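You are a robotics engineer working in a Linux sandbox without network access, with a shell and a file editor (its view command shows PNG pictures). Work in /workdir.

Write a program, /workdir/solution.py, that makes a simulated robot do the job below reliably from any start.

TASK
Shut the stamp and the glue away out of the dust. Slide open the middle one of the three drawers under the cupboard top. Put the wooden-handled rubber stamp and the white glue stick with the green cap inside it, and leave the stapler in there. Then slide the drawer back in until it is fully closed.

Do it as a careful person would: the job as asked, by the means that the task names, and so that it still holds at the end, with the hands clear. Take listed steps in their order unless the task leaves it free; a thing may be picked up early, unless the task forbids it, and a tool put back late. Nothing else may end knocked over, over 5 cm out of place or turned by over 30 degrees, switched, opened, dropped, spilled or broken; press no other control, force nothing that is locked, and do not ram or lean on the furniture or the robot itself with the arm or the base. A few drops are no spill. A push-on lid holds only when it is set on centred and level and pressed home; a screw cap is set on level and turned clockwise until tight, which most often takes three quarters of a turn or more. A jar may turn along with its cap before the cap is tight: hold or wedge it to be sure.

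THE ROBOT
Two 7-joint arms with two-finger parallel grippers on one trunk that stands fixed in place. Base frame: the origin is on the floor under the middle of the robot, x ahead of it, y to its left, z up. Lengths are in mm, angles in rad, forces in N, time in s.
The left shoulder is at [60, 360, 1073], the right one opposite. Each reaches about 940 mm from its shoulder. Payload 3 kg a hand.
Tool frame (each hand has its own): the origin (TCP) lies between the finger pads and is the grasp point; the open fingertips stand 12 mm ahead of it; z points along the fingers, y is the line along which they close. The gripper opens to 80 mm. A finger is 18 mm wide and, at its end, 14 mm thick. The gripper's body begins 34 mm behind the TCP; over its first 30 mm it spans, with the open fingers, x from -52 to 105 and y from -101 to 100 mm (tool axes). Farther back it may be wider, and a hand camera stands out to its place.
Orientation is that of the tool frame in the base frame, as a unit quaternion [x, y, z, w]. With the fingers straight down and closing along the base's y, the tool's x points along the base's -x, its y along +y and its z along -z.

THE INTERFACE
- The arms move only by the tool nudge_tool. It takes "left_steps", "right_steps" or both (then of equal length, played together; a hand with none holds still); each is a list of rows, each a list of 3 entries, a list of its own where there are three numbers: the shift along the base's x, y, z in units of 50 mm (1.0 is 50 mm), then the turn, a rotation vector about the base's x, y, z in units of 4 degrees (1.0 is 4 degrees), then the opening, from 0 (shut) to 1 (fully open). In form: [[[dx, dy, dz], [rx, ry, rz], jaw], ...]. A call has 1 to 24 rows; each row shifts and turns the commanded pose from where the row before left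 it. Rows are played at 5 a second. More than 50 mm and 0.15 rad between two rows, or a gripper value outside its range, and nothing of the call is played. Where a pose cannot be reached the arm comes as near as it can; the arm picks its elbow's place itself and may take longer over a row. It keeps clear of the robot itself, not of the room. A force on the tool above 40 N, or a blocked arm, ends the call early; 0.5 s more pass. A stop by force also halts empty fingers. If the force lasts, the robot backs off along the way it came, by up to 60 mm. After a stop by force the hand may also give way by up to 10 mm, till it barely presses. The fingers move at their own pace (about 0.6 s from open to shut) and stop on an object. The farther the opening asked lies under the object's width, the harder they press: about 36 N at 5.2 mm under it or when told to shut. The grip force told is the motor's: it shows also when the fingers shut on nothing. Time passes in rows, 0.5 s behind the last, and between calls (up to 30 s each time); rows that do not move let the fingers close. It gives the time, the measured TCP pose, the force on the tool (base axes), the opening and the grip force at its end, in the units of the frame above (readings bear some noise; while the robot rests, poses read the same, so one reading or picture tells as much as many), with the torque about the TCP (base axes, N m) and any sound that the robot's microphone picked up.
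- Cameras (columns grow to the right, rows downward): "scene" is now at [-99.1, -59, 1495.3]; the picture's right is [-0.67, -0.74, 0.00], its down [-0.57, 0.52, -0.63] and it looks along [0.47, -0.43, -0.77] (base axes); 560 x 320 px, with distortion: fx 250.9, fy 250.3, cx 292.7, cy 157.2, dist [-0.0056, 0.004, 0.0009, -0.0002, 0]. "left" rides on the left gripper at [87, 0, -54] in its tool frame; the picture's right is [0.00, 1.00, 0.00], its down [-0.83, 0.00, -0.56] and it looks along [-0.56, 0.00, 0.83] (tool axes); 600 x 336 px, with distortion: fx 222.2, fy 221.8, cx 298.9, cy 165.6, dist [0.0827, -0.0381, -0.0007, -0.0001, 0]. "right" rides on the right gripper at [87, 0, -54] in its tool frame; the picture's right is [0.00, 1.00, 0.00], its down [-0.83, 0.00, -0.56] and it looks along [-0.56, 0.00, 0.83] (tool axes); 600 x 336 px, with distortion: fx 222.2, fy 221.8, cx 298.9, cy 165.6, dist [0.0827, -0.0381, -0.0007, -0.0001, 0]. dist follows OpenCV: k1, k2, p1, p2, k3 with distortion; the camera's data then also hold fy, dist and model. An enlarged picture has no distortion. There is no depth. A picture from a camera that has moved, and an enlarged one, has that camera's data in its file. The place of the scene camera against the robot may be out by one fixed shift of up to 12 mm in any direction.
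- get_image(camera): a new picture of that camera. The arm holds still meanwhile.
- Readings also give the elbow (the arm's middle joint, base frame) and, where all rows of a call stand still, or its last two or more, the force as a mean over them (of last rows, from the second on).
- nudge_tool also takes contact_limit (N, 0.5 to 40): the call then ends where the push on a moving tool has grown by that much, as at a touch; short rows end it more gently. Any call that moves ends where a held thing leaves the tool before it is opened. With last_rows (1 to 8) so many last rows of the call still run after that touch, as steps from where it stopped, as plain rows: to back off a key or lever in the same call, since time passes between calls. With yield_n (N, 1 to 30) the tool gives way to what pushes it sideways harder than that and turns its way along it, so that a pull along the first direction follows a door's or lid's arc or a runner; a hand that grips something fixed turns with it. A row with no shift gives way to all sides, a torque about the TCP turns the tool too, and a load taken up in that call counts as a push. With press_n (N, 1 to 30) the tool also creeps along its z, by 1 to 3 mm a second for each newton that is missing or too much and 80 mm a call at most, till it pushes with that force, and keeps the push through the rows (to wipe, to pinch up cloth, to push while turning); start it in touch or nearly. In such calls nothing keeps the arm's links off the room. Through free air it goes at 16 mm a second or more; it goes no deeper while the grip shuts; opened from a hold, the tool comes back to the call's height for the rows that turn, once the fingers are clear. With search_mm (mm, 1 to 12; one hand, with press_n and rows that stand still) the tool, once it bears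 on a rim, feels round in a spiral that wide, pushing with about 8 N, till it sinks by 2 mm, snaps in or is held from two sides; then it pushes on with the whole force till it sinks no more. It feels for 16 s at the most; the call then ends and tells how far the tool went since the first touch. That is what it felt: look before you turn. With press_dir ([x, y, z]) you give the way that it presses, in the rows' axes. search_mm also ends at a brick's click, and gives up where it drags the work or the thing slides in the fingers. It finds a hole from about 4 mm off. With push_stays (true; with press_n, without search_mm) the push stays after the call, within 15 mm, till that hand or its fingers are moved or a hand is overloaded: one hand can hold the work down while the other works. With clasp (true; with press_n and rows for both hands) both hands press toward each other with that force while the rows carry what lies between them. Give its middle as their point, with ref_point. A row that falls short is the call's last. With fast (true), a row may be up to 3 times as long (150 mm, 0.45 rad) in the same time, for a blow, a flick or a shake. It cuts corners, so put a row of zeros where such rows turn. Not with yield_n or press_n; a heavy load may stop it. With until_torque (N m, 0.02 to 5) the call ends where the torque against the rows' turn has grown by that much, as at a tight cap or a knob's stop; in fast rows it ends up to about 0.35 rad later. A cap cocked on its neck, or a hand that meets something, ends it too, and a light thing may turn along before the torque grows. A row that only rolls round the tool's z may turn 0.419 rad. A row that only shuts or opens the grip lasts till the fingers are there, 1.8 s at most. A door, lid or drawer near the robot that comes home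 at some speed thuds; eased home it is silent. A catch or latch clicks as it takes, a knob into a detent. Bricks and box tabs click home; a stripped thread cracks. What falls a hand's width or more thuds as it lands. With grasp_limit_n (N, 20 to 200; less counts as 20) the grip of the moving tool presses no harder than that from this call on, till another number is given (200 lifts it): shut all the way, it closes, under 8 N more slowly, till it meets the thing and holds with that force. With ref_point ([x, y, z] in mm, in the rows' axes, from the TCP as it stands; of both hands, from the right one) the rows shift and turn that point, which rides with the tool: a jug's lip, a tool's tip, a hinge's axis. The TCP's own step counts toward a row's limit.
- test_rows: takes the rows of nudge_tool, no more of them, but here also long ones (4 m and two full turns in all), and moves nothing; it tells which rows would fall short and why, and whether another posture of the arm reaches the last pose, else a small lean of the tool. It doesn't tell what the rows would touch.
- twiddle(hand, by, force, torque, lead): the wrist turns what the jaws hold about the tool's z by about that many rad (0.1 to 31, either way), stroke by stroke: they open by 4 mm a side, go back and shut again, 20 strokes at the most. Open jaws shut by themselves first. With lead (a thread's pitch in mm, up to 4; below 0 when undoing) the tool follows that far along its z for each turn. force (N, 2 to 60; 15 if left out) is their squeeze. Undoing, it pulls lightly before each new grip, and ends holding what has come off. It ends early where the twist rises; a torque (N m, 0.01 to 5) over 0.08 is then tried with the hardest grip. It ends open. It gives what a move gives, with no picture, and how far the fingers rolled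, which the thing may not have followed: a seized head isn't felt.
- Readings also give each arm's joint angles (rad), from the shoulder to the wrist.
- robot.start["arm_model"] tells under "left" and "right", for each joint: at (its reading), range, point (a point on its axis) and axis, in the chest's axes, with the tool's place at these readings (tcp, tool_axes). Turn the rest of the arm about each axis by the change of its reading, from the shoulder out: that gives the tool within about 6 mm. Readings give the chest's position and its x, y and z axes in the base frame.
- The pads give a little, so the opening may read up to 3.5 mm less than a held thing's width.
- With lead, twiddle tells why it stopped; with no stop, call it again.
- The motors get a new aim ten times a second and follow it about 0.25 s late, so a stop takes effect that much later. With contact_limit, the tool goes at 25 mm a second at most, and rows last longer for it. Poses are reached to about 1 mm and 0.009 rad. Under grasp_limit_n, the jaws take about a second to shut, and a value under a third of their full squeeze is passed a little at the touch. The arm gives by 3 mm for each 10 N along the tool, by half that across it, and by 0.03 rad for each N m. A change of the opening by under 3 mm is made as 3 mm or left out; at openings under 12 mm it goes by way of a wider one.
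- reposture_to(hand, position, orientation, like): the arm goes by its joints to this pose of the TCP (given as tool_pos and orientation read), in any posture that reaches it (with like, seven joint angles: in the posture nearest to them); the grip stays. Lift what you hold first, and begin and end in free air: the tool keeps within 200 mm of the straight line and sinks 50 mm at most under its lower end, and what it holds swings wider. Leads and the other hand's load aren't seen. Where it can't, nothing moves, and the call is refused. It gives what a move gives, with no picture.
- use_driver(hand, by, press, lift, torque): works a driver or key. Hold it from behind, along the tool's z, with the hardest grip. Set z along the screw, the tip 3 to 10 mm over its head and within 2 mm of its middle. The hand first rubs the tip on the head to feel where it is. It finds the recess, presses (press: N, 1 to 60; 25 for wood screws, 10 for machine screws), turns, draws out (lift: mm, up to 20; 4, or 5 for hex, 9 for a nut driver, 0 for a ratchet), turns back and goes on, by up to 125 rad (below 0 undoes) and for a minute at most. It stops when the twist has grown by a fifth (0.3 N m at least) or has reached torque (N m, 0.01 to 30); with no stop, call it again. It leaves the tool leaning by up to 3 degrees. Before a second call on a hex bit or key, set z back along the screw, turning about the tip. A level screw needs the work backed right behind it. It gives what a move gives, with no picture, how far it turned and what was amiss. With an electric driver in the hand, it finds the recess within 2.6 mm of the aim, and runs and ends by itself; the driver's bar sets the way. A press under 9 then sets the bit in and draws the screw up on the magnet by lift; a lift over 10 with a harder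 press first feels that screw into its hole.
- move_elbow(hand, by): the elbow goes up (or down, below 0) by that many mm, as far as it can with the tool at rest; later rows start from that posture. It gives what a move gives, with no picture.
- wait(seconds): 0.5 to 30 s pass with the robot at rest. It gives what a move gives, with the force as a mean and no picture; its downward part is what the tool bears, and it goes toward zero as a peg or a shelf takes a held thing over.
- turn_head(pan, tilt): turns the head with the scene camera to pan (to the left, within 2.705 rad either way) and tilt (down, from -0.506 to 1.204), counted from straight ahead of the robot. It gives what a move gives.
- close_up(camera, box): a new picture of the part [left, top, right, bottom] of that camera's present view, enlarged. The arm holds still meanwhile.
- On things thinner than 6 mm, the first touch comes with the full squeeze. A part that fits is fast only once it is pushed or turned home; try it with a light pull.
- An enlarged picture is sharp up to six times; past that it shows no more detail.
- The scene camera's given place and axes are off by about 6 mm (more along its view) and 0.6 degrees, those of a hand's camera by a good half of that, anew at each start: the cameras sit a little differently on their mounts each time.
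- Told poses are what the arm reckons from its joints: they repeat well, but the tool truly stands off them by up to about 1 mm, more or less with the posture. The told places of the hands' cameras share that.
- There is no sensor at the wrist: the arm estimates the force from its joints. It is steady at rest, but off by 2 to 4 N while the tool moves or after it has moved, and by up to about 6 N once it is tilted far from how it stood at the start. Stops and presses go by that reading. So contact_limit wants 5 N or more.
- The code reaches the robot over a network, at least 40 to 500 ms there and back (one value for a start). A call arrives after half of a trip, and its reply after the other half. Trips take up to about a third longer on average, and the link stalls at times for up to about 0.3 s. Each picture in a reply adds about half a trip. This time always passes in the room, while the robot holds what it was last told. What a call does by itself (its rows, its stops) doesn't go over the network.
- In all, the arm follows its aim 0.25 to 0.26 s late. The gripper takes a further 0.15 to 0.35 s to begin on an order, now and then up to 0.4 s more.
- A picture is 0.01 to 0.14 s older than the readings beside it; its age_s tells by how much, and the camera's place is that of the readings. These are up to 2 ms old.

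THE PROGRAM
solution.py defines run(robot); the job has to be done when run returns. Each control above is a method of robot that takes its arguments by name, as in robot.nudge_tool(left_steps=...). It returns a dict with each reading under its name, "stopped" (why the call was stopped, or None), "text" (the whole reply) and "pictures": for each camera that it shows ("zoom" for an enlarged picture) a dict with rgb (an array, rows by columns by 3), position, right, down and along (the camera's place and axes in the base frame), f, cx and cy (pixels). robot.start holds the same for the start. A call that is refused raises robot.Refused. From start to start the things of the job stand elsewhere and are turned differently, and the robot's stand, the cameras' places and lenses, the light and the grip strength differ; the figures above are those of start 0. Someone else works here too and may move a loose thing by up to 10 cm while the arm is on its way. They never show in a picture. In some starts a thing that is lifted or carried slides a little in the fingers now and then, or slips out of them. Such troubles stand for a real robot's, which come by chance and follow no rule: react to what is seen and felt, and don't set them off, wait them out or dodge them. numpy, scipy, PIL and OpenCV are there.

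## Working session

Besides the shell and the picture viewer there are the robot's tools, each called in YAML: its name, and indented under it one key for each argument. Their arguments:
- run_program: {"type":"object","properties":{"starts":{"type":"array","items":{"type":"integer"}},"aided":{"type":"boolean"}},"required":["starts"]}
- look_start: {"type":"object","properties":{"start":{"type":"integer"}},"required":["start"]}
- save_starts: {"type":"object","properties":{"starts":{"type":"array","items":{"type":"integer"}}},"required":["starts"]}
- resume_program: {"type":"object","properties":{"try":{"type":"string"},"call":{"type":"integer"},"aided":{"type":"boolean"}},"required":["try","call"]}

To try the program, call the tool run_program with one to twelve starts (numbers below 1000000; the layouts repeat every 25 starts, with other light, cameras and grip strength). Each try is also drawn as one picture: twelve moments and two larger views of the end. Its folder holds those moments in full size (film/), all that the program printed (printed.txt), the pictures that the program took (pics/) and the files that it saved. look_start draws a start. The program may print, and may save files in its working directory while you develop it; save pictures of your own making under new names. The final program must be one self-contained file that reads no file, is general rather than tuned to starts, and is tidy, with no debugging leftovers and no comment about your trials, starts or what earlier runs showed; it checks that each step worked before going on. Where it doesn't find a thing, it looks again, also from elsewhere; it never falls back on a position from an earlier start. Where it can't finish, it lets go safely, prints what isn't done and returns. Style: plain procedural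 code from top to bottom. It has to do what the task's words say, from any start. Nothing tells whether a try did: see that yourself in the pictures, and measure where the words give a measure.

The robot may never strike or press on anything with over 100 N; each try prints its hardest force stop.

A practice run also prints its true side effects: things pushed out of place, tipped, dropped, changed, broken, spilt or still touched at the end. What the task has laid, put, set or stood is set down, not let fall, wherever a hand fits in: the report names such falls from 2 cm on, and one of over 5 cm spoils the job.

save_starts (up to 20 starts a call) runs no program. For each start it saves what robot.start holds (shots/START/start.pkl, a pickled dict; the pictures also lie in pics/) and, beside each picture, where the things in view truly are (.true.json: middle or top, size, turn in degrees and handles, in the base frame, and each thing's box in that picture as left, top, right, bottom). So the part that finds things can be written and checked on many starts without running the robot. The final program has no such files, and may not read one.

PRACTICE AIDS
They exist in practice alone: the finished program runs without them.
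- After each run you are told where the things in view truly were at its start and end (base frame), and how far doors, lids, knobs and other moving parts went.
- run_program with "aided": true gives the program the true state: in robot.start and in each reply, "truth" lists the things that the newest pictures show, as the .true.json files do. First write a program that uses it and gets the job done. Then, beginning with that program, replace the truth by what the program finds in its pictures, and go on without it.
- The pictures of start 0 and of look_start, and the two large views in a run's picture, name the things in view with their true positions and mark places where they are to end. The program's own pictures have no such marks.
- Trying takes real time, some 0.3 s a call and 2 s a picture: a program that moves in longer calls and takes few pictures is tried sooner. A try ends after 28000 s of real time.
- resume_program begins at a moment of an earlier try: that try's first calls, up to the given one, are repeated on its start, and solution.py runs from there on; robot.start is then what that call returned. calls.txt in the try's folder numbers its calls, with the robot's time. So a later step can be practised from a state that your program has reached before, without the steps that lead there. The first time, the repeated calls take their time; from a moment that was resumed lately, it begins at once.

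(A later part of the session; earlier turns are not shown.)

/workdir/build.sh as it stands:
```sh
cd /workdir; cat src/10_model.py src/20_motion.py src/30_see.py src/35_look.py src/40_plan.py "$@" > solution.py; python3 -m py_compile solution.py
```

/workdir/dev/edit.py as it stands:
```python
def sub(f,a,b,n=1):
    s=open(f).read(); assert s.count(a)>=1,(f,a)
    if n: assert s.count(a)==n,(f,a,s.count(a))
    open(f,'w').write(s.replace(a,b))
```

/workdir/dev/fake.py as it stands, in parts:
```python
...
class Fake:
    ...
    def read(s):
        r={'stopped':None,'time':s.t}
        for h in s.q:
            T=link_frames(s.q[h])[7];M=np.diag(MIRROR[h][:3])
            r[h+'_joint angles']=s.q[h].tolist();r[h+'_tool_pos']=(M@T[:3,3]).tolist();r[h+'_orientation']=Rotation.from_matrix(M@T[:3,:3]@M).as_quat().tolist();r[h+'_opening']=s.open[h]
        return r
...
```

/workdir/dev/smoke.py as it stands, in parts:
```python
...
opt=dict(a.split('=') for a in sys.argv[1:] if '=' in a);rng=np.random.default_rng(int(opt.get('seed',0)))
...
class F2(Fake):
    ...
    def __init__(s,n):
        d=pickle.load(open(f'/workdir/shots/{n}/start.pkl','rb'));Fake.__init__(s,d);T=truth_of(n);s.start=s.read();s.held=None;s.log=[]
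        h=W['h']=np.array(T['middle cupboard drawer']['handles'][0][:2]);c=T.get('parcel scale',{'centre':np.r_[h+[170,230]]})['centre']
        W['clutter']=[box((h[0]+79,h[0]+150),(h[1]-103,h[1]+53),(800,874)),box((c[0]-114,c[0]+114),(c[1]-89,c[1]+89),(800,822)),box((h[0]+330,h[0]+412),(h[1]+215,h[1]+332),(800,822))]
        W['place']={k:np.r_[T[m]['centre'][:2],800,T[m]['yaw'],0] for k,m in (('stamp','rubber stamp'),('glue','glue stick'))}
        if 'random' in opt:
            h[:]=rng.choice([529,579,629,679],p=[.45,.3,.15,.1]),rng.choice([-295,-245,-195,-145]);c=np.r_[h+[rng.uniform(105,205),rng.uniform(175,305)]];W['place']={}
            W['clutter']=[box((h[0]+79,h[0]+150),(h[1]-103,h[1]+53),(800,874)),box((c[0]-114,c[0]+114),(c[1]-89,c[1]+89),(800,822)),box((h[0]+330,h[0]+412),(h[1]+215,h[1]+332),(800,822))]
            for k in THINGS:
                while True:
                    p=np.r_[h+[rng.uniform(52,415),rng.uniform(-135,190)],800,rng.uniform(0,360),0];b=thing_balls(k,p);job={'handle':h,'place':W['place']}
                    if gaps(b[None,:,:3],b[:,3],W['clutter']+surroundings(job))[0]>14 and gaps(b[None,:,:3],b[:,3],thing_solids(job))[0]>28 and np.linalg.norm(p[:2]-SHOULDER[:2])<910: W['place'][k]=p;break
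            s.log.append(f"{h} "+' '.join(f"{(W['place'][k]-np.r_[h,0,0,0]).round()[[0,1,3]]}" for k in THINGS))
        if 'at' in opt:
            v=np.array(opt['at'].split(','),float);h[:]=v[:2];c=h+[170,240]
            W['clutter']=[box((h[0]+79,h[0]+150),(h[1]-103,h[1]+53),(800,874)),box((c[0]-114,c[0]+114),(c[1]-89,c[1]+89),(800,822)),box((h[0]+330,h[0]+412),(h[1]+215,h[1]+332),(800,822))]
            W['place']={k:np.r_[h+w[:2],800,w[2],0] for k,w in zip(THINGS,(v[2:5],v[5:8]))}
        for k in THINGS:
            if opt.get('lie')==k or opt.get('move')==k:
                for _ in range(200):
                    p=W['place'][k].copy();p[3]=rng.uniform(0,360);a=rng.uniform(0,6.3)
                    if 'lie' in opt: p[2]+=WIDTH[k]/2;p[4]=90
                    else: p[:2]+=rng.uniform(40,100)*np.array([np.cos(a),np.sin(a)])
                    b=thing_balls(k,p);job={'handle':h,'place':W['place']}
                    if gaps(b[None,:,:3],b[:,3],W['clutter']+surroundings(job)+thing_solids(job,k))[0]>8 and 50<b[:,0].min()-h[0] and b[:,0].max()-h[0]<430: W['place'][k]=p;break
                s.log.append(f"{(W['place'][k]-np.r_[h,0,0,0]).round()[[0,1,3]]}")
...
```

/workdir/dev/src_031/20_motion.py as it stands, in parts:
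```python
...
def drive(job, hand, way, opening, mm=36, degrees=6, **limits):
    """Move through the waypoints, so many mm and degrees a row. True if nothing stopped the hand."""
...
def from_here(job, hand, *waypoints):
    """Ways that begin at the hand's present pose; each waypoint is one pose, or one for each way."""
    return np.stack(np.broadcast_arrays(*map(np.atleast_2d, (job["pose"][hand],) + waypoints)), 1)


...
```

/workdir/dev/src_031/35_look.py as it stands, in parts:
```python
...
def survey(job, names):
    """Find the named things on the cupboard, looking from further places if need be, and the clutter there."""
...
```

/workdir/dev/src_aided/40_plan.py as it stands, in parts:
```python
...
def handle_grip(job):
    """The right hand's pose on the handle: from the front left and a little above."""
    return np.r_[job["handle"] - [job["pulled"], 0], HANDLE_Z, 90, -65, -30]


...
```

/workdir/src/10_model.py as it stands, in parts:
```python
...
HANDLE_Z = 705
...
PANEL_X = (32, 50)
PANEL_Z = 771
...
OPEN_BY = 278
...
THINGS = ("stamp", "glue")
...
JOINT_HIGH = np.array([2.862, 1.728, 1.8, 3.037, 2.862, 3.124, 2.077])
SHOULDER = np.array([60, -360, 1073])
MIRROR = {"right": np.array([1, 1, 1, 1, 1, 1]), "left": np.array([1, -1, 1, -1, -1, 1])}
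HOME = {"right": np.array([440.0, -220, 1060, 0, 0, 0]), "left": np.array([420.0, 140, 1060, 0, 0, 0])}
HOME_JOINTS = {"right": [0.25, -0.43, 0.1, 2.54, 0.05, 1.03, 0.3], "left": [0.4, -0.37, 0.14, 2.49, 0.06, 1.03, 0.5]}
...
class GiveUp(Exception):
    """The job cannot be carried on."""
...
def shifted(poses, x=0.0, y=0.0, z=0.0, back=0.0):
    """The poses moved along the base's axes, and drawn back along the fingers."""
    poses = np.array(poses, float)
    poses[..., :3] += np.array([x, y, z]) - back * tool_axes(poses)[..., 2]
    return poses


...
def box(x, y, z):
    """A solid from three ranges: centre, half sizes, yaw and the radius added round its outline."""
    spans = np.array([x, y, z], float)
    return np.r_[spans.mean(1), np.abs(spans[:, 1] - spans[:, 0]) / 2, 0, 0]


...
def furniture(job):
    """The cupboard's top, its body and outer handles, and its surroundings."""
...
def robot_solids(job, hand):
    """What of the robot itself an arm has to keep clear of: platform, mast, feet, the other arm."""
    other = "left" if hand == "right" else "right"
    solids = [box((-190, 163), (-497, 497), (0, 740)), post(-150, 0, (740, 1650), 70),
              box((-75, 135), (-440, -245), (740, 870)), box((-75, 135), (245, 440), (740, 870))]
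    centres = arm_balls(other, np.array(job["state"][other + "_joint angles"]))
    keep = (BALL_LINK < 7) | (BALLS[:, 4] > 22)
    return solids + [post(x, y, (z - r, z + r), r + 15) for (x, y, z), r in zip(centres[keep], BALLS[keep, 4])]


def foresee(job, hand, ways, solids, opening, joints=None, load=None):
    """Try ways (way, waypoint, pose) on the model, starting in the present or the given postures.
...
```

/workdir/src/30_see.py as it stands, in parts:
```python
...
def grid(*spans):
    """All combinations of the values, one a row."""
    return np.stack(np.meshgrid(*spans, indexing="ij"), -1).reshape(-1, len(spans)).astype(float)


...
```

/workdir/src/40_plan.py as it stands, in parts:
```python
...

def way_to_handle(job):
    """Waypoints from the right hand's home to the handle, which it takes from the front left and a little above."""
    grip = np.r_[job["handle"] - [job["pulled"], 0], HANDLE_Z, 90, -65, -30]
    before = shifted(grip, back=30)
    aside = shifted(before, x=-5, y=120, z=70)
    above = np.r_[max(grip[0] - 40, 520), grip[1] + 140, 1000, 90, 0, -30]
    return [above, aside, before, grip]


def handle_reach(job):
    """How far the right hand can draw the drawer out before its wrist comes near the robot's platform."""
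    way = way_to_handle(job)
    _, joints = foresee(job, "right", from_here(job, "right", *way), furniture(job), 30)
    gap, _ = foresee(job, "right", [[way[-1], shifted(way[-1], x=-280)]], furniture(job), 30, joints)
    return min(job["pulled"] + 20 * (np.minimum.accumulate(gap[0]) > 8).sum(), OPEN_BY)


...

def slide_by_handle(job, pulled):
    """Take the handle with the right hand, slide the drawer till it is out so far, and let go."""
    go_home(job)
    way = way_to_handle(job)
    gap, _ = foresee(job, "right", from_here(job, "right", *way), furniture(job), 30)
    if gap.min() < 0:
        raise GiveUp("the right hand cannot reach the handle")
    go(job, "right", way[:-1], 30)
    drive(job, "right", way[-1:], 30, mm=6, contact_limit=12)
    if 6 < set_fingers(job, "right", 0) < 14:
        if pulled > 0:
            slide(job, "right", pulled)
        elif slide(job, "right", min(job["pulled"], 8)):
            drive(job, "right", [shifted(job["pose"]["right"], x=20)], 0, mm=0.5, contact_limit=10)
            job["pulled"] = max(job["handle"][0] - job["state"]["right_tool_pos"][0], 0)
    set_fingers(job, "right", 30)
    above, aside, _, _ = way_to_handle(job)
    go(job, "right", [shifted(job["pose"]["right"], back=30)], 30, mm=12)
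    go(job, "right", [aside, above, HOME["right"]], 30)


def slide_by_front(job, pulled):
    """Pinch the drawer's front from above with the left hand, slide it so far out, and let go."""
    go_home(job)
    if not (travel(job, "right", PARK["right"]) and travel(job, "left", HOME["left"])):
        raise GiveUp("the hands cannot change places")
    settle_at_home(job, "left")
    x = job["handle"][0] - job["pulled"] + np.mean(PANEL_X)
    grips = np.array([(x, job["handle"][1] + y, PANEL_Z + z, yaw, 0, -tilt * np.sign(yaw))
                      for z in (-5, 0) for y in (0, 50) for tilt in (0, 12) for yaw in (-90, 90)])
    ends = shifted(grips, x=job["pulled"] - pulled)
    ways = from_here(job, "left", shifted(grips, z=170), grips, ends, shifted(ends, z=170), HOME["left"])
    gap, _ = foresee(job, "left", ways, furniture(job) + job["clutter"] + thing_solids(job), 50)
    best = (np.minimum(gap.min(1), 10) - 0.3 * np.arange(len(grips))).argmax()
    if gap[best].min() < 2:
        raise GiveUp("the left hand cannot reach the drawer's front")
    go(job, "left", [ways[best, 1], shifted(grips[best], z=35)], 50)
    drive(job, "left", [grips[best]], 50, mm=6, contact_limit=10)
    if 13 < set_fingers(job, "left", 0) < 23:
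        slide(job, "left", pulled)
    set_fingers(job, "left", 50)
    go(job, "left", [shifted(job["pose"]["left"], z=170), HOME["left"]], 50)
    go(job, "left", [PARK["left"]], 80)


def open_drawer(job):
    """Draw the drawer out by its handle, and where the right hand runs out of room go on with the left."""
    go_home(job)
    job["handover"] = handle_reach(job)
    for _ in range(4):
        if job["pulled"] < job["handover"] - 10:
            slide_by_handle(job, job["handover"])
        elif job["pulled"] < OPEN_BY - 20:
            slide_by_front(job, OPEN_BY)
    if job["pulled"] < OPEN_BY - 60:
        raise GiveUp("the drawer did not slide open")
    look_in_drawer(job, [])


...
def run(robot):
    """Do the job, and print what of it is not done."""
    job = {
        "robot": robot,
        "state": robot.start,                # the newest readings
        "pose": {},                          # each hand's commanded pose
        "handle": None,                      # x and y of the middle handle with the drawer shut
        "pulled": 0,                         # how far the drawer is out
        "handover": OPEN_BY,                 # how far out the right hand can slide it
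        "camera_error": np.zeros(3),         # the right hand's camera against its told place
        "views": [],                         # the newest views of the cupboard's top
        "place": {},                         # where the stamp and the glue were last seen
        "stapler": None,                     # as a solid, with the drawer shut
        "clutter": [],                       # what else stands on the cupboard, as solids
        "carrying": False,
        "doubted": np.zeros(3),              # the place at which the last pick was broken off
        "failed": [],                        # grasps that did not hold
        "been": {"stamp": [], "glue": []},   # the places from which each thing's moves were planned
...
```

```bash
cd /workdir && cp -r src dev/src_032 && python3 - <<'E'
exec(open('dev/edit.py').read())
f='src/40_plan.py'
s=open(f).read()
a=s.index('def way_to_handle(job):');b=s.index('def slide_by_handle(job, pulled):')
s=s[:a]+'''def handle_grip(job, pulled):
    """The right hand's pose on the handle of the drawer out so far: from the front left and a little above.

    Once the hand is clear of the cupboard's top it rolls up round the bar, to lift its wrist over the platform.
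    """
    return np.r_[job["handle"] - [pulled, 0], HANDLE_Z, 90, np.interp(pulled, [10, 60], [-65, -57]), -30]


def way_to_handle(job, pulled):
    """Waypoints from the right hand's home to the handle of the drawer out so far."""
    grip = handle_grip(job, pulled)
    before = shifted(grip, back=30)
    aside = shifted(before, x=-5, y=120, z=70)
    above = np.r_[max(grip[0] - 40, 520), grip[1] + 140, 1000, 90, 0, -30]
    return [above, aside, before, grip]


def handle_reach(job):
    """How far the right hand is to slide the drawer: all the way if it has room, else for the left hand to take over."""
    for pulled in (job["open_by"], *range(140, 30, -10)):
        way = way_to_handle(job, pulled) + [handle_grip(job, min(pulled, 60))]
        if foresee(job, "right", from_here(job, "right", *way), furniture(job), 30)[0].min() > 8:
            return pulled
    raise GiveUp("the right hand has no room to pull the handle")


def slide(job, hand, pulled):
    """Slide the held drawer gently till it is out so far. True if nothing stopped it."""
    start = job["pose"][hand]
    stroke = pulled - job["pulled"]
    eased = (1 - np.cos(np.linspace(0, np.pi, int(abs(stroke) / 7) + 5))) / 2
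    grips = np.array([handle_grip(job, job["pulled"] + stroke * part) for part in eased])
    done = drive(job, hand, start + (grips[1:] - grips[0]) * [1, 0, 0, 0, hand == "right", 0], 0)
    job["pulled"] -= job["pose"][hand][0] - start[0]
    return done


'''+s[b:]
open(f,'w').write(s)
sub(f,'    way = way_to_handle(job)\n','    way = way_to_handle(job, job["pulled"])\n')
sub(f,'above, aside, _, _ = way_to_handle(job)','above, aside, _, _ = way_to_handle(job, job["pulled"])')
sub(f,'''    x = job["handle"][0] - job["pulled"] + np.mean(PANEL_X)
    grips = np.array([(x, job["handle"][1] + y, PANEL_Z + z, yaw, 0, -tilt * np.sign(yaw))
                      for z in (-5, 0) for y in (0, 50) for tilt in (0, 12) for yaw in (-90, 90)])
''','''    grips = grid([np.mean(PANEL_X) - job["pulled"]], [0, 50, 85], [PANEL_Z - 5, PANEL_Z], [-90], [0, 5], [0, 12])
    grips = shifted(grips, *job["handle"])
''')
sub(f,'''    job["handover"] = handle_reach(job)
    for _ in range(4):
        if job["pulled"] < job["handover"] - 10:
            slide_by_handle(job, job["handover"])
        elif job["pulled"] < OPEN_BY - 20:
            slide_by_front(job, OPEN_BY)
    if job["pulled"] < OPEN_BY - 60:
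''','''    job["open_by"] = min(OPEN_BY, job["handle"][0] - PLATFORM_X - 30)
    job["handover"] = handle_reach(job)
    if job["handover"] < 130:
        survey(job, THINGS)
    for _ in range(4):
        if job["pulled"] < job["handover"] - 10:
            slide_by_handle(job, job["handover"])
        elif job["pulled"] < job["open_by"] - 20:
            slide_by_front(job, job["open_by"])
    if job["pulled"] < job["open_by"] - 40:
''')
sub(f,'''        "handover": OPEN_BY,                 # how far out the right hand can slide it
''','''        "open_by": OPEN_BY,                  # how far out it is to go
        "handover": OPEN_BY,                 # how far out the right hand slides it
''')
f='src/10_model.py'
sub(f,'SHOULDER = np.array([60, -360, 1073])\n','SHOULDER = np.array([60, -360, 1073])\nPLATFORM_X = 163   # the front of the platform that the arms stand on\n')
sub(f,'box((-190, 163), (-497, 497), (0, 740))','box((-190, PLATFORM_X), (-497, 497), (0, 740))')
E
cat > dev/n5.py <<'E'
import sys
sys.argv=['x']
exec(open('/workdir/dev/smoke.py').read())
for hx in (429,479,529,579,629,679,729):
  for hy in (-345,-295,-245,-195,-145,-95):
    opt['at']=f'{hx},{hy},250,38,259,200,-60,71'
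    rb=F2(24);_h=handle_reach
    def handle_reach(job):
        r=_h(job);rb.log.append(f'ho{r:.0f}');return r
    run(rb);handle_reach=_h;print(hx,hy,*rb.log,f'{rb.t:.0f}',flush=True)
E
OMP_NUM_THREADS=1 python3 dev/n5.py
```

```text
Stopped: the right hand has no room to pull the handle
Not done: the stamp was not seen in the drawer.
Not done: the glue was not seen in the drawer.
Not done: the drawer was not seen fully closed.
429 -345 7
Not done: the stamp was not seen in the drawer.
Not done: the glue was not seen in the drawer.
429 -295 ho70 g>top/0 s>top/0 s>top/0 s>top/0 s>top/0 s>top/0 s>top/0 s>top/0 s>top/0 s>top/0 s>top/0 s>top/0 s>top/0 s>top/0 448
Not done: the stamp was not seen in the drawer.
Not done: the glue was not seen in the drawer.
429 -245 ho80 g>top/0 s>top/0 s>top/0 s>top/0 s>top/0 s>top/0 s>top/0 s>top/0 s>top/0 s>top/0 s>top/0 s>top/0 s>top/0 s>top/0 434
Not done: the stamp was not seen in the drawer.
Not done: the glue was not seen in the drawer.
429 -195 ho90 g>top/0 s>top/0 s>top/0 s>top/0 s>top/0 s>top/0 s>top/0 s>top/0 s>top/0 s>top/0 s>top/0 s>top/0 s>top/0 s>top/0 437
Not done: the stamp was not seen in the drawer.
Not done: the glue was not seen in the drawer.
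429 -145 ho90 g>top/0 s>top/0 s>top/0 s>top/0 s>top/0 s>top/0 s>top/0 s>top/0 s>top/0 s>top/0 s>top/0 s>top/0 s>top/0 s>top/0 440
Not done: the stamp was not seen in the drawer.
429 -95 ho90 x x g>top/0 x g>top/0 x g>in/0 x s>top/0 x s>top/0 x s>top/0 x s>top/0 x s>top/0 x s>top/0 x s>top/0 x s>top/0 x s>top/0 x s>top/0 x s>top/0 383
479 -345 ho90 g>in/0 s>in/0 178
479 -295 ho120 g>in/0 s>in/0 178
479 -245 ho130 g>in/0 s>in/0 166
479 -195 ho140 g>in/0 s>in/0 168
479 -145 ho140 g>in/0 s>in/0 168
479 -95 ho140 g>in/0 s>in/0 172
529 -345 ho140 g>in/0 s>in/0 170
529 -295 ho140 g>in/0 s>in/0 168
529 -245 ho140 g>in/0 s>in/0 166
529 -195 ho140 g>in/0 s>in/0 166
529 -145 ho140 g>in/0 s>in/0 172
529 -95 ho140 g>in/0 s>in/0 173
579 -345 ho140 g>in/0 s>in/0 171
579 -295 ho140 g>in/0 s>in/0 169
579 -245 ho140 g>in/0 s>in/0 177
579 -195 ho140 g>in/0 s>in/0 177
579 -145 ho140 g>in/0 s>in/0 178
579 -95 ho140 g>in/0 s>in/0 178
629 -345 ho140 g>in/0 s>in/0 182
629 -295 ho140 g>in/0 s>in/0 181
629 -245 ho278 g>in/0 s>in/0 143
629 -195 ho278 g>in/0 s>in/0 145
629 -145 ho278 g>in/0 s>in/0 146
629 -95 ho278 x g>in/0 x s>in/0 134
679 -345 ho278 g>in/0 s>in/0 150
679 -295 ho278 g>in/0 s>in/0 152
679 -245 ho278 x g>in/0 x s>in/0 143
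679 -195 ho278 x g>in/0 x s>top/0 x s>in/0 163
679 -145 ho278 x g>in/0 x s>top/0 x s>in/0 162
Not done: the stamp was not seen in the drawer.
679 -95 ho278 x g>in/0 x 113
Not done: the stamp was not seen in the drawer.
729 -345 ho278 x g>in/0 x 114
Not done: the stamp was not seen in the drawer.
729 -295 ho278 x g>in/0 x 114
Not done: the stamp was not seen in the drawer.
729 -245 ho278 x g>in/0 x 114
Not done: the stamp was not seen in the drawer.
729 -195 ho278 x x g>in/0 x x 113
Not done: the stamp was not seen in the drawer.
729 -145 ho278 x x g>in/0 x x 115
Stopped: the right hand cannot reach the handle
Not done: the stamp was not seen in the drawer.
Not done: the glue was not seen in the drawer.
Not done: the drawer was not seen fully closed.
729 -95 ho278 8
```

```bash
cd /workdir && sed -i 's/PLATFORM_X - 30)/PLATFORM_X - 15)/' src/40_plan.py && sed -i 's/for hx in (429,479,529,579,629,679,729)/for hx in (429,)/' dev/n5.py && sed -i 's/rng.choice(\[529,579,629,679\],p=\[.45,.3,.15,.1\])/rng.choice([479,529,579,629,679],p=[.25,.35,.2,.12,.08])/' dev/smoke.py && (OMP_NUM_THREADS=1 python3 dev/n5.py > dev/n5.txt & OMP_NUM_THREADS=1 python3 dev/smoke.py 20 21 22 23 24 49 74; wait; cat dev/n5.txt); sh build.sh dev/hooks.py; cat dev/hooks.py; awk 'length>120' src/*.py
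```

```text
20 g>in/0 s>in/0 sim 174 cpu 8
21 g>in/0 s>in/0 sim 176 cpu 6
22 g>in/0 s>in/0 sim 173 cpu 9
23 g>in/0 s>in/0 sim 140 cpu 7
24 g>in/0 s>in/0 sim 182 cpu 13
49 g>in/0 s>in/0 sim 182 cpu 12
74 g>in/0 s>in/0 sim 182 cpu 12
Stopped: the right hand has no room to pull the handle
Not done: the stamp was not seen in the drawer.
Not done: the glue was not seen in the drawer.
Not done: the drawer was not seen fully closed.
429 -345 7
Not done: the stamp was not seen in the drawer.
429 -295 ho70 g>in/0 s>top/0 s>top/0 s>top/0 s>top/0 s>top/0 s>top/0 s>top/0 s>top/0 s>top/0 s>top/0 s>top/0 s>top/0 s>top/0 451
429 -245 ho80 g>in/0 s>top/0 s>top/0 s>in/0 224
429 -195 ho90 g>in/0 s>top/0 s>top/0 s>in/0 217
429 -145 ho90 g>in/0 s>in/0 176
429 -95 ho90 x x g>in/0 x s>in/0 171


# ---------------------------------------------------------------- DEV HOOKS
import pickle, inspect
np.set_printoptions(precision=1, suppress=True, linewidth=220)
NAMES={'stamp':'rubber stamp','glue':'glue stick'}
COUNT=[0]; TRUE={}; LOGF=open('log.txt','w',buffering=1)
def L(job,*a): print(f"{job['state']['time']:.0f}",*a,file=LOGF)
def note(job,r,where):
    t=r.get('truth'); t=t['things'] if isinstance(t,dict) else t
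    T={}
    for a in t or []: T.setdefault(a['name'],{}).update(a)
    for n,a in T.items():
        if 'centre' not in a: continue
        if n in TRUE and 'drawer' not in n and not job['carrying'] and a['centre'][2]>790 and np.linalg.norm(np.subtract(a['centre'],TRUE[n]['centre']))>4 and not TRUE[n].get('held'):
            print('  MOVED',round(job['state']['time']),where,n,TRUE[n]['centre'],a['centre'],a.get('tilt'))
        TRUE[n]=dict(a,held=job['carrying'])
    if job['carrying']:
        for m in NAMES.values():
            if m in TRUE: TRUE[m]['held']=True
    return T
_take_reading=take_reading
def take_reading(job,reply):
    _take_reading(job,reply); who=[f.function for f in inspect.stack()[1:4]]; note(job,reply,who[-1])
    h='left' if 'slide_by_front' in [f.function for f in inspect.stack()] else 'right'
    L(job,'mv',who,reply[h+'_tool_pos'],'F',reply[h+'_ft_force'],'open',reply[h+'_opening'],'q',reply[h+'_joint angles'],reply['stopped'],[(TRUE[m]['centre'],TRUE[m]['tilt']) for m in NAMES.values() if m in TRUE])
    if reply['stopped'] and 'as much as was asked' not in str(reply['stopped']): print('  STOP',reply['time'],who,reply[h+'_tool_pos'],reply['stopped'])
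    if 'heard' in reply['text']: print('  SOUND',reply['time'],who,[l for l in reply['text'].split('\n') if 'heard' in l])
    return reply
def take_view(job):
    r=job["robot"].get_image(camera="right"); view = make_view(r["pictures"]["right"])
    view["pose"] = measured_pose(job, "right", job["pose"]["right"])
    view["eye"] += tool_axes(view["pose"]) @ job["camera_error"]
    who=[f.function for f in inspect.stack()[1:] if f.function not in ('look_from','<listcomp>')][0]; COUNT[0]+=1
    pickle.dump({'pic':r["pictures"]["right"],'truth':note(job,r,who),'pose':view['pose'],'err':job['camera_error'],'pulled':job['pulled'],'handle':job.get('handle'),'place':dict(job['place'])},open(f'{COUNT[0]:03d}_{who}.pkl','wb'))
    return view
def terr(n,p):
    a=TRUE.get(NAMES[n])
    if a is None: return ''
    c=p[:3]+turned(np.array([[0,0,{'glue':48.5,'stamp':39}[n]]]),p[None])[0,0]
    return f"err {c-a['centre']} {(p[3]-a['yaw']+90)%180-90:.0f} tilt {a['tilt']}"
JOB=[None]
_search=search
def search(views,name,x,y,*z):
    p,m=_search(views,name,x,y,*z); L(JOB[0],'search',inspect.stack()[1].function,name,p,' '.join(f'{v:.2f}' for v in m),terr(name,p)); return p,m
def wrap(name,after):
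    f=globals()[name]
    def g(job,*a,**k):
        JOB[0]=job; r=f(job,*a,**k); after(job,r,*a); return r
    globals()[name]=g
wrap('find_drawers',lambda job,r: L(job,'handle',job['handle'],'cam',job['camera_error'],job['pulled'],TRUE.get('middle cupboard drawer',{}).get('handles')))
wrap('measure_drawer',lambda job,r: L(job,'measure',r,job['handle'],round(job['pulled'],2)))
wrap('survey',lambda job,r,n: L(job,'clutter',len(job['views']),*[c[:7]-np.r_[job['handle'],0,0,0,0,0] for c in job['clutter']]))
wrap('look_in_drawer',lambda job,r,n: L(job,'stapler',job['stapler'][[0,1,6]]-[job['pulled'],0,0],TRUE.get('stapler',{}).get('centre')))
def _st(job,r,n):
    L(job,'still',n,r,terr(n,job['place'][n]))
    if not r: print('  VETO',round(job['state']['time']),n,terr(n,job['place'][n]))
wrap('still_there',_st)
def _pl(job,w,n): L(job,'plan',n,None if w is None else (w[0][0].round().tolist(),w[0][-1].round().tolist(),len(w[0]),w[1]))
wrap('plan_move',_pl)
def _pk(job,r,n,g,o):
    L(job,'pick',n,r,job['state']['right_opening']);print(n[0].upper() if r else 'nopick '+n,end=' ')
wrap('pick_up',_pk)
def _sd(job,r,g):
    d=job['pose']['right'][2]-g[2];L(job,'down',r,round(d,1));print(('in' if g[2]<790 else 'rest')+f'{d:+.0f}'+('' if r else ' FAILED'),end='; ')
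wrap('set_down',_sd)
wrap('shut_drawer',lambda job,r: print('shut',r,round(job['pulled'],1),'t',round(job['state']['time'])))
def _tr(job,r,h,g):
    if not r: L(job,'NOWAY',h,job['pose'][h],g)
wrap('travel',_tr)
    """How far the right hand is to slide the drawer: all the way if it has room, else for the left hand to take over."""
```

```bash
cd /workdir && python3 - <<'E'
exec(open('dev/edit.py').read())
sub('src/40_plan.py','"""How far the right hand is to slide the drawer: all the way if it has room, else for the left hand to take over."""','"""How far the right hand is to slide the drawer: all the way if it has room, else till the left can take over."""')
E
sh build.sh dev/hooks.py; awk 'length>120' src/*.py
```

```text
(no output)
```

run_program:
  starts: [24,49,74,23,0,15]
  aided: true

```text
start 24: the program ran to its end; ended at 334 s after 128 calls; force stops 0; side effects: none; picture: runs/034_start24/film.png
truly, at the start (base frame, mm): middle cupboard drawer middle [661.0, -195.0, 685.0], slid to 0.0 (shut 0.0, open 290.0); rubber stamp middle [799.0, -157.0, 839.0], turned -101.0 degrees; glue stick middle [717.0, -255.0, 848.0], turned 71.0 degrees; parcel scale tare button middle [514.0, -25.0, 819.0], slid to -0.0 (shut 0.0, open 2.0); parcel scale middle [600.0, 30.0, 809.0], turned -90.0 degrees; tape dispenser middle [590.0, -220.0, 836.0], turned -90.0 degrees; desk lamp middle [731.0, -450.0, 1028.0], turned -90.0 degrees; left cupboard drawer middle [659.0, 38.0, 685.0], slid to 0.0 (shut 0.0, open 290.0); ink pad middle [850.0, 80.0, 807.0], turned -90.0 degrees; desk lamp switch middle [803.0, -497.0, 822.0], slid to -0.0 (shut 0.0, open 2.0); owl pouch middle [677.0, 336.0, 759.0], its own corners [[564.0, 418.0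, 762.0], [559.0, 272.0, 766.0], [599.0, 247.0, 761.0], [864.0, 331.0, 762.0]], 98% lying open; right cupboard drawer middle [658.0, -429.0, 685.0], slid to 0.0 (shut 0.0, open 290.0)
truly, at the end (base frame, mm): middle cupboard drawer middle [661.0, -195.0, 685.0], slid to 0.0 (shut 0.0, open 290.0); rubber stamp middle [654.0, -138.0, 688.0], turned 35.0 degrees; glue stick middle [656.0, -253.0, 697.0], turned 71.0 degrees; tape dispenser middle [590.0, -220.0, 836.0], turned -90.0 degrees; parcel scale tare button middle [514.0, -25.0, 819.0], slid to -0.0 (shut 0.0, open 2.0); parcel scale middle [600.0, 30.0, 809.0], turned -90.0 degrees; desk lamp middle [731.0, -450.0, 1028.0], turned -90.0 degrees
truly, parts that move: middle cupboard drawer slides from 0 (shut) to 290 (open) mm: 0 at the start, 0 to 278.2 on the way, 0 at the end; parcel scale tare button slides from 0 (shut) to 2 (open) mm: -0 at the start, -0 to -0 on the way, -0 at the end; left cupboard drawer slides from 0 (shut) to 290 (open) mm: 0 at the start, 0 to 0 on the way, 0 at the end; desk lamp switch slides from 0 (shut) to 2 (open) mm: -0 at the start, -0 to -0 on the way, -0 at the end; right cupboard drawer slides from 0 (shut) to 290 (open) mm: 0 at the start, 0 to 0 on the way, 0 at the end; left cupboard door turns from 0 (shut) to 90 (open) degrees: 0 at the start, 0 to 0 on the way, 0 at the end; right cupboard door turns from 0 (shut) to 90 (open) degrees: 0 at the start, 0 to 0 on the way, 0 at the end; stapler arm turns from 0 (shut) to 9 (open) degrees: -0 at the start, -0 to -0 on the way, -0 at the end
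G in+1; S in-0; shut True 0.4 t 330

start 49: the program ran to its end; ended at 300 s after 128 calls; force stops 0; side effects: none; picture: runs/034_start49/film.png
truly, at the start (base frame, mm): middle cupboard drawer middle [661.0, -195.0, 685.0], slid to 0.0 (shut 0.0, open 290.0); rubber stamp middle [799.0, -157.0, 839.0], turned -101.0 degrees; glue stick middle [717.0, -255.0, 848.0], turned 71.0 degrees; parcel scale middle [600.0, 30.0, 809.0], turned -90.0 degrees; parcel scale tare button middle [514.0, -25.0, 819.0], slid to -0.0 (shut 0.0, open 2.0); tape dispenser middle [590.0, -220.0, 836.0], turned -90.0 degrees; ink pad middle [850.0, 80.0, 807.0], turned -90.0 degrees; left cupboard drawer middle [659.0, 39.0, 685.0], slid to 0.0 (shut 0.0, open 290.0); desk lamp plug middle [942.0, -200.0, 980.0], turned -90.0 degrees; owl pouch middle [677.0, 336.0, 759.0], its own corners [[564.0, 418.0, 762.0], [559.0, 272.0, 766.0], [599.0, 247.0, 761.0], [864.0, 331.0, 762.0]], 98% lying open; desk lamp middle [731.0, -450.0, 1028.0], turned -90.0 degrees
truly, at the end (base frame, mm): middle cupboard drawer middle [661.0, -195.0, 685.0], slid to -0.0 (shut 0.0, open 290.0); rubber stamp middle [655.0, -137.0, 688.0], turned 34.0 degrees; glue stick middle [656.0, -255.0, 697.0], turned 70.0 degrees; tape dispenser middle [590.0, -220.0, 836.0], turned -90.0 degrees; parcel scale tare button middle [514.0, -25.0, 819.0], slid to -0.0 (shut 0.0, open 2.0); parcel scale middle [600.0, 30.0, 809.0], turned -90.0 degrees; desk lamp middle [731.0, -450.0, 1028.0], turned -90.0 degrees
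truly, parts that move: middle cupboard drawer slides from 0 (shut) to 290 (open) mm: 0 at the start, 0 to 277.5 on the way, -0 at the end; parcel scale tare button slides from 0 (shut) to 2 (open) mm: -0 at the start, -0 to -0 on the way, -0 at the end; left cupboard drawer slides from 0 (shut) to 290 (open) mm: 0 at the start, 0 to 0 on the way, 0 at the end; right cupboard drawer slides from 0 (shut) to 290 (open) mm: 0 at the start, 0 to 0 on the way, 0 at the end; left cupboard door turns from 0 (shut) to 90 (open) degrees: 0 at the start, 0 to 0 on the way, 0 at the end; right cupboard door turns from 0 (shut) to 90 (open) degrees: 0 at the start, 0 to 0 on the way, 0 at the end; stapler arm turns from 0 (shut) to 9 (open) degrees: -0 at the start, -0 to -0 on the way, -0 at the end; desk lamp switch slides from 0 (shut) to 2 (open) mm: -0 at the start, -0 to -0 on the way, -0 at the end
G in-1; S in-1;   SOUND 281.5 ['drive', 'slide_by_handle', 'shut_drawer'] ['heard: thud']
shut True 0.7 t 297

start 74: the program ran to its end; ended at 297 s after 128 calls; force stops 0; side effects: none; picture: runs/034_start74/film.png
truly, at the start (base frame, mm): middle cupboard drawer middle [661.0, -195.0, 685.0], slid to 0.0 (shut 0.0, open 290.0); rubber stamp middle [799.0, -157.0, 839.0], turned -101.0 degrees; glue stick middle [717.0, -255.0, 848.0], turned 71.0 degrees; parcel scale tare button middle [514.0, -25.0, 819.0], slid to -0.0 (shut 0.0, open 2.0); parcel scale middle [600.0, 30.0, 809.0], turned -90.0 degrees; tape dispenser middle [590.0, -220.0, 836.0], turned -90.0 degrees; desk lamp middle [731.0, -450.0, 1028.0], turned -90.0 degrees; left cupboard drawer middle [659.0, 39.0, 685.0], slid to 0.0 (shut 0.0, open 290.0); ink pad middle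 [850.0, 80.0, 807.0], turned -90.0 degrees; right cupboard drawer middle [659.0, -429.0, 685.0], slid to 0.0 (shut 0.0, open 290.0); desk lamp switch middle [803.0, -497.0, 822.0], slid to -0.0 (shut 0.0, open 2.0); owl pouch middle [677.0, 336.0, 759.0], its own corners [[564.0, 418.0, 762.0], [559.0, 272.0, 766.0], [599.0, 247.0, 761.0], [864.0, 331.0, 762.0]], 98% lying open
truly, at the end (base frame, mm): middle cupboard drawer middle [661.0, -195.0, 685.0], slid to -0.0 (shut 0.0, open 290.0); rubber stamp middle [655.0, -141.0, 688.0], turned -27.0 degrees; glue stick middle [655.0, -253.0, 697.0], turned 71.0 degrees; tape dispenser middle [590.0, -220.0, 836.0], turned -90.0 degrees; parcel scale tare button middle [514.0, -25.0, 819.0], slid to -0.0 (shut 0.0, open 2.0); parcel scale middle [600.0, 30.0, 809.0], turned -90.0 degrees; desk lamp middle [731.0, -450.0, 1028.0], turned -90.0 degrees
truly, parts that move: middle cupboard drawer slides from 0 (shut) to 290 (open) mm: 0 at the start, 0 to 277.4 on the way, -0 at the end; parcel scale tare button slides from 0 (shut) to 2 (open) mm: -0 at the start, -0 to -0 on the way, -0 at the end; left cupboard drawer slides from 0 (shut) to 290 (open) mm: 0 at the start, 0 to 0 on the way, 0 at the end; right cupboard drawer slides from 0 (shut) to 290 (open) mm: 0 at the start, 0 to 0 on the way, 0 at the end; desk lamp switch slides from 0 (shut) to 2 (open) mm: -0 at the start, -0 to -0 on the way, -0 at the end; left cupboard door turns from 0 (shut) to 90 (open) degrees: 0 at the start, 0 to 0 on the way, 0 at the end; right cupboard door turns from 0 (shut) to 90 (open) degrees: 0 at the start, 0 to 0 on the way, 0 at the end; stapler arm turns from 0 (shut) to 9 (open) degrees: -0 at the start, -0 to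 -0 on the way, -0 at the end
G in-0; S in-2; shut True 0.3 t 294

start 23: the program ran to its end; ended at 328 s after 151 calls; force stops 0; side effects: none; picture: runs/034_start23/film.png
truly, at the start (base frame, mm): middle cupboard drawer middle [811.0, -195.0, 685.0], slid to 0.0 (shut 0.0, open 290.0); rubber stamp middle [802.0, -65.0, 839.0], turned -154.0 degrees; glue stick middle [772.0, -335.0, 848.0], turned -26.0 degrees; tape dispenser middle [740.0, -220.0, 836.0], turned -90.0 degrees; parcel scale tare button middle [704.0, 6.0, 819.0], slid to -0.0 (shut 0.0, open 2.0)
truly, at the end (base frame, mm): middle cupboard drawer middle [811.0, -195.0, 685.0], slid to -0.0 (shut 0.0, open 290.0); rubber stamp middle [803.0, -249.0, 688.0], turned 30.0 degrees; glue stick middle [804.0, -137.0, 697.0], turned 102.0 degrees; tape dispenser middle [740.0, -220.0, 836.0], turned -90.0 degrees; parcel scale tare button middle [704.0, 6.0, 819.0], slid to -0.0 (shut 0.0, open 2.0)
truly, parts that move: middle cupboard drawer slides from 0 (shut) to 290 (open) mm: 0 at the start, 0 to 275.3 on the way, -0 at the end; parcel scale tare button slides from 0 (shut) to 2 (open) mm: -0 at the start, -0 to -0 on the way, -0 at the end; left cupboard drawer slides from 0 (shut) to 290 (open) mm: 0 at the start, 0 to 0 on the way, 0 at the end; right cupboard drawer slides from 0 (shut) to 290 (open) mm: 0 at the start, 0 to 0 on the way, 0 at the end; left cupboard door turns from 0 (shut) to 90 (open) degrees: 0 at the start, 0 to 0 on the way, 0 at the end; right cupboard door turns from 0 (shut) to 90 (open) degrees: 0 at the start, 0 to 0 on the way, 0 at the end; stapler arm turns from 0 (shut) to 9 (open) degrees: -0 at the start, -0 to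 -0 on the way, -0 at the end; desk lamp switch slides from 0 (shut) to 2 (open) mm: -0 at the start, -0 to -0 on the way, -0 at the end
G rest+32; G in+1; S   STOP 206.9 ['drive', 'rise', 'lift'] [802.0, -62.9, 907.3] stopped in row 5 (right hand): the held thing left the tool; the commanded pose is now the measured one
S in+1;   SOUND 311.8 ['drive', 'slide_by_handle', 'shut_drawer'] ['heard: thud']
shut True 0.3 t 325

start 0: the program ran to its end; ended at 299 s after 128 calls; force stops 0; side effects: none; picture: runs/034_start0/film.png
truly, at the start (base frame, mm): middle cupboard drawer middle [711.0, -295.0, 685.0], slid to 0.0 (shut 0.0, open 290.0); rubber stamp middle [881.0, -250.0, 839.0], turned 127.0 degrees; glue stick middle [771.0, -355.0, 848.0], turned -155.0 degrees; parcel scale tare button middle [604.0, -174.0, 819.0], slid to -0.0 (shut 0.0, open 2.0); parcel scale middle [690.0, -119.0, 809.0], turned -90.0 degrees; tape dispenser middle [640.0, -320.0, 836.0], turned -90.0 degrees; left cupboard drawer middle [709.0, -61.0, 685.0], slid to 0.0 (shut 0.0, open 290.0)
truly, at the end (base frame, mm): middle cupboard drawer middle [711.0, -295.0, 685.0], slid to -0.0 (shut 0.0, open 290.0); rubber stamp middle [703.0, -238.0, 688.0], turned -143.0 degrees; glue stick middle [704.0, -354.0, 697.0], turned -155.0 degrees; parcel scale tare button middle [604.0, -174.0, 819.0], slid to -0.0 (shut 0.0, open 2.0); tape dispenser middle [640.0, -320.0, 836.0], turned -90.0 degrees; parcel scale middle [690.0, -119.0, 809.0], turned -90.0 degrees
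truly, parts that move: middle cupboard drawer slides from 0 (shut) to 290 (open) mm: 0 at the start, 0 to 277.4 on the way, -0 at the end; parcel scale tare button slides from 0 (shut) to 2 (open) mm: -0 at the start, -0 to -0 on the way, -0 at the end; left cupboard drawer slides from 0 (shut) to 290 (open) mm: 0 at the start, 0 to 0 on the way, 0 at the end; right cupboard drawer slides from 0 (shut) to 290 (open) mm: 0 at the start, 0 to 0 on the way, 0 at the end; left cupboard door turns from 0 (shut) to 90 (open) degrees: 0 at the start, 0 to 0 on the way, 0 at the end; right cupboard door turns from 0 (shut) to 90 (open) degrees: 0 at the start, 0 to 0 on the way, 0 at the end; stapler arm turns from 0 (shut) to 9 (open) degrees: -0 at the start, -0 to -0 on the way, -0 at the end; desk lamp switch slides from 0 (shut) to 2 (open) mm: -0 at the start, -0 to -0 on the way, -0 at the end
G in-0; S in-2; shut True 0.3 t 296

start 15: the program ran to its end; ended at 264 s after 101 calls; force stops 0; side effects: none; picture: runs/034_start15/film.png
truly, at the start (base frame, mm): middle cupboard drawer middle [861.0, -245.0, 685.0], slid to 0.0 (shut 0.0, open 290.0); rubber stamp middle [902.0, -256.0, 839.0], turned -72.0 degrees; glue stick middle [768.0, -153.0, 848.0], turned -109.0 degrees; parcel scale tare button middle [754.0, -12.0, 819.0], slid to -0.0 (shut 0.0, open 2.0); parcel scale middle [840.0, 43.0, 809.0], turned -90.0 degrees; tape dispenser middle [790.0, -270.0, 836.0], turned -90.0 degrees
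truly, at the end (base frame, mm): middle cupboard drawer middle [861.0, -245.0, 685.0], slid to -0.0 (shut 0.0, open 290.0); rubber stamp middle [852.0, -187.0, 688.0], turned 33.0 degrees; glue stick middle [854.0, -302.0, 697.0], turned -124.0 degrees; tape dispenser middle [790.0, -270.0, 836.0], turned -90.0 degrees; parcel scale tare button middle [754.0, -12.0, 819.0], slid to -0.0 (shut 0.0, open 2.0)
truly, parts that move: middle cupboard drawer slides from 0 (shut) to 290 (open) mm: 0 at the start, 0 to 276 on the way, -0 at the end; parcel scale tare button slides from 0 (shut) to 2 (open) mm: -0 at the start, -0 to -0 on the way, -0 at the end; left cupboard drawer slides from 0 (shut) to 290 (open) mm: 0 at the start, 0 to 0 on the way, 0 at the end; right cupboard drawer slides from 0 (shut) to 290 (open) mm: 0 at the start, 0 to 0 on the way, 0 at the end; left cupboard door turns from 0 (shut) to 90 (open) degrees: 0 at the start, 0 to 0 on the way, 0 at the end; right cupboard door turns from 0 (shut) to 90 (open) degrees: 0 at the start, 0 to 0 on the way, 0 at the end; stapler arm turns from 0 (shut) to 9 (open) degrees: -0 at the start, -0 to -0 on the way, -0 at the end; desk lamp switch slides from 0 (shut) to 2 (open) mm: -0 at the start, -0 to -0 on the way, -0 at the end
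G in-1; S in-1; shut True 0.4 t 258
```

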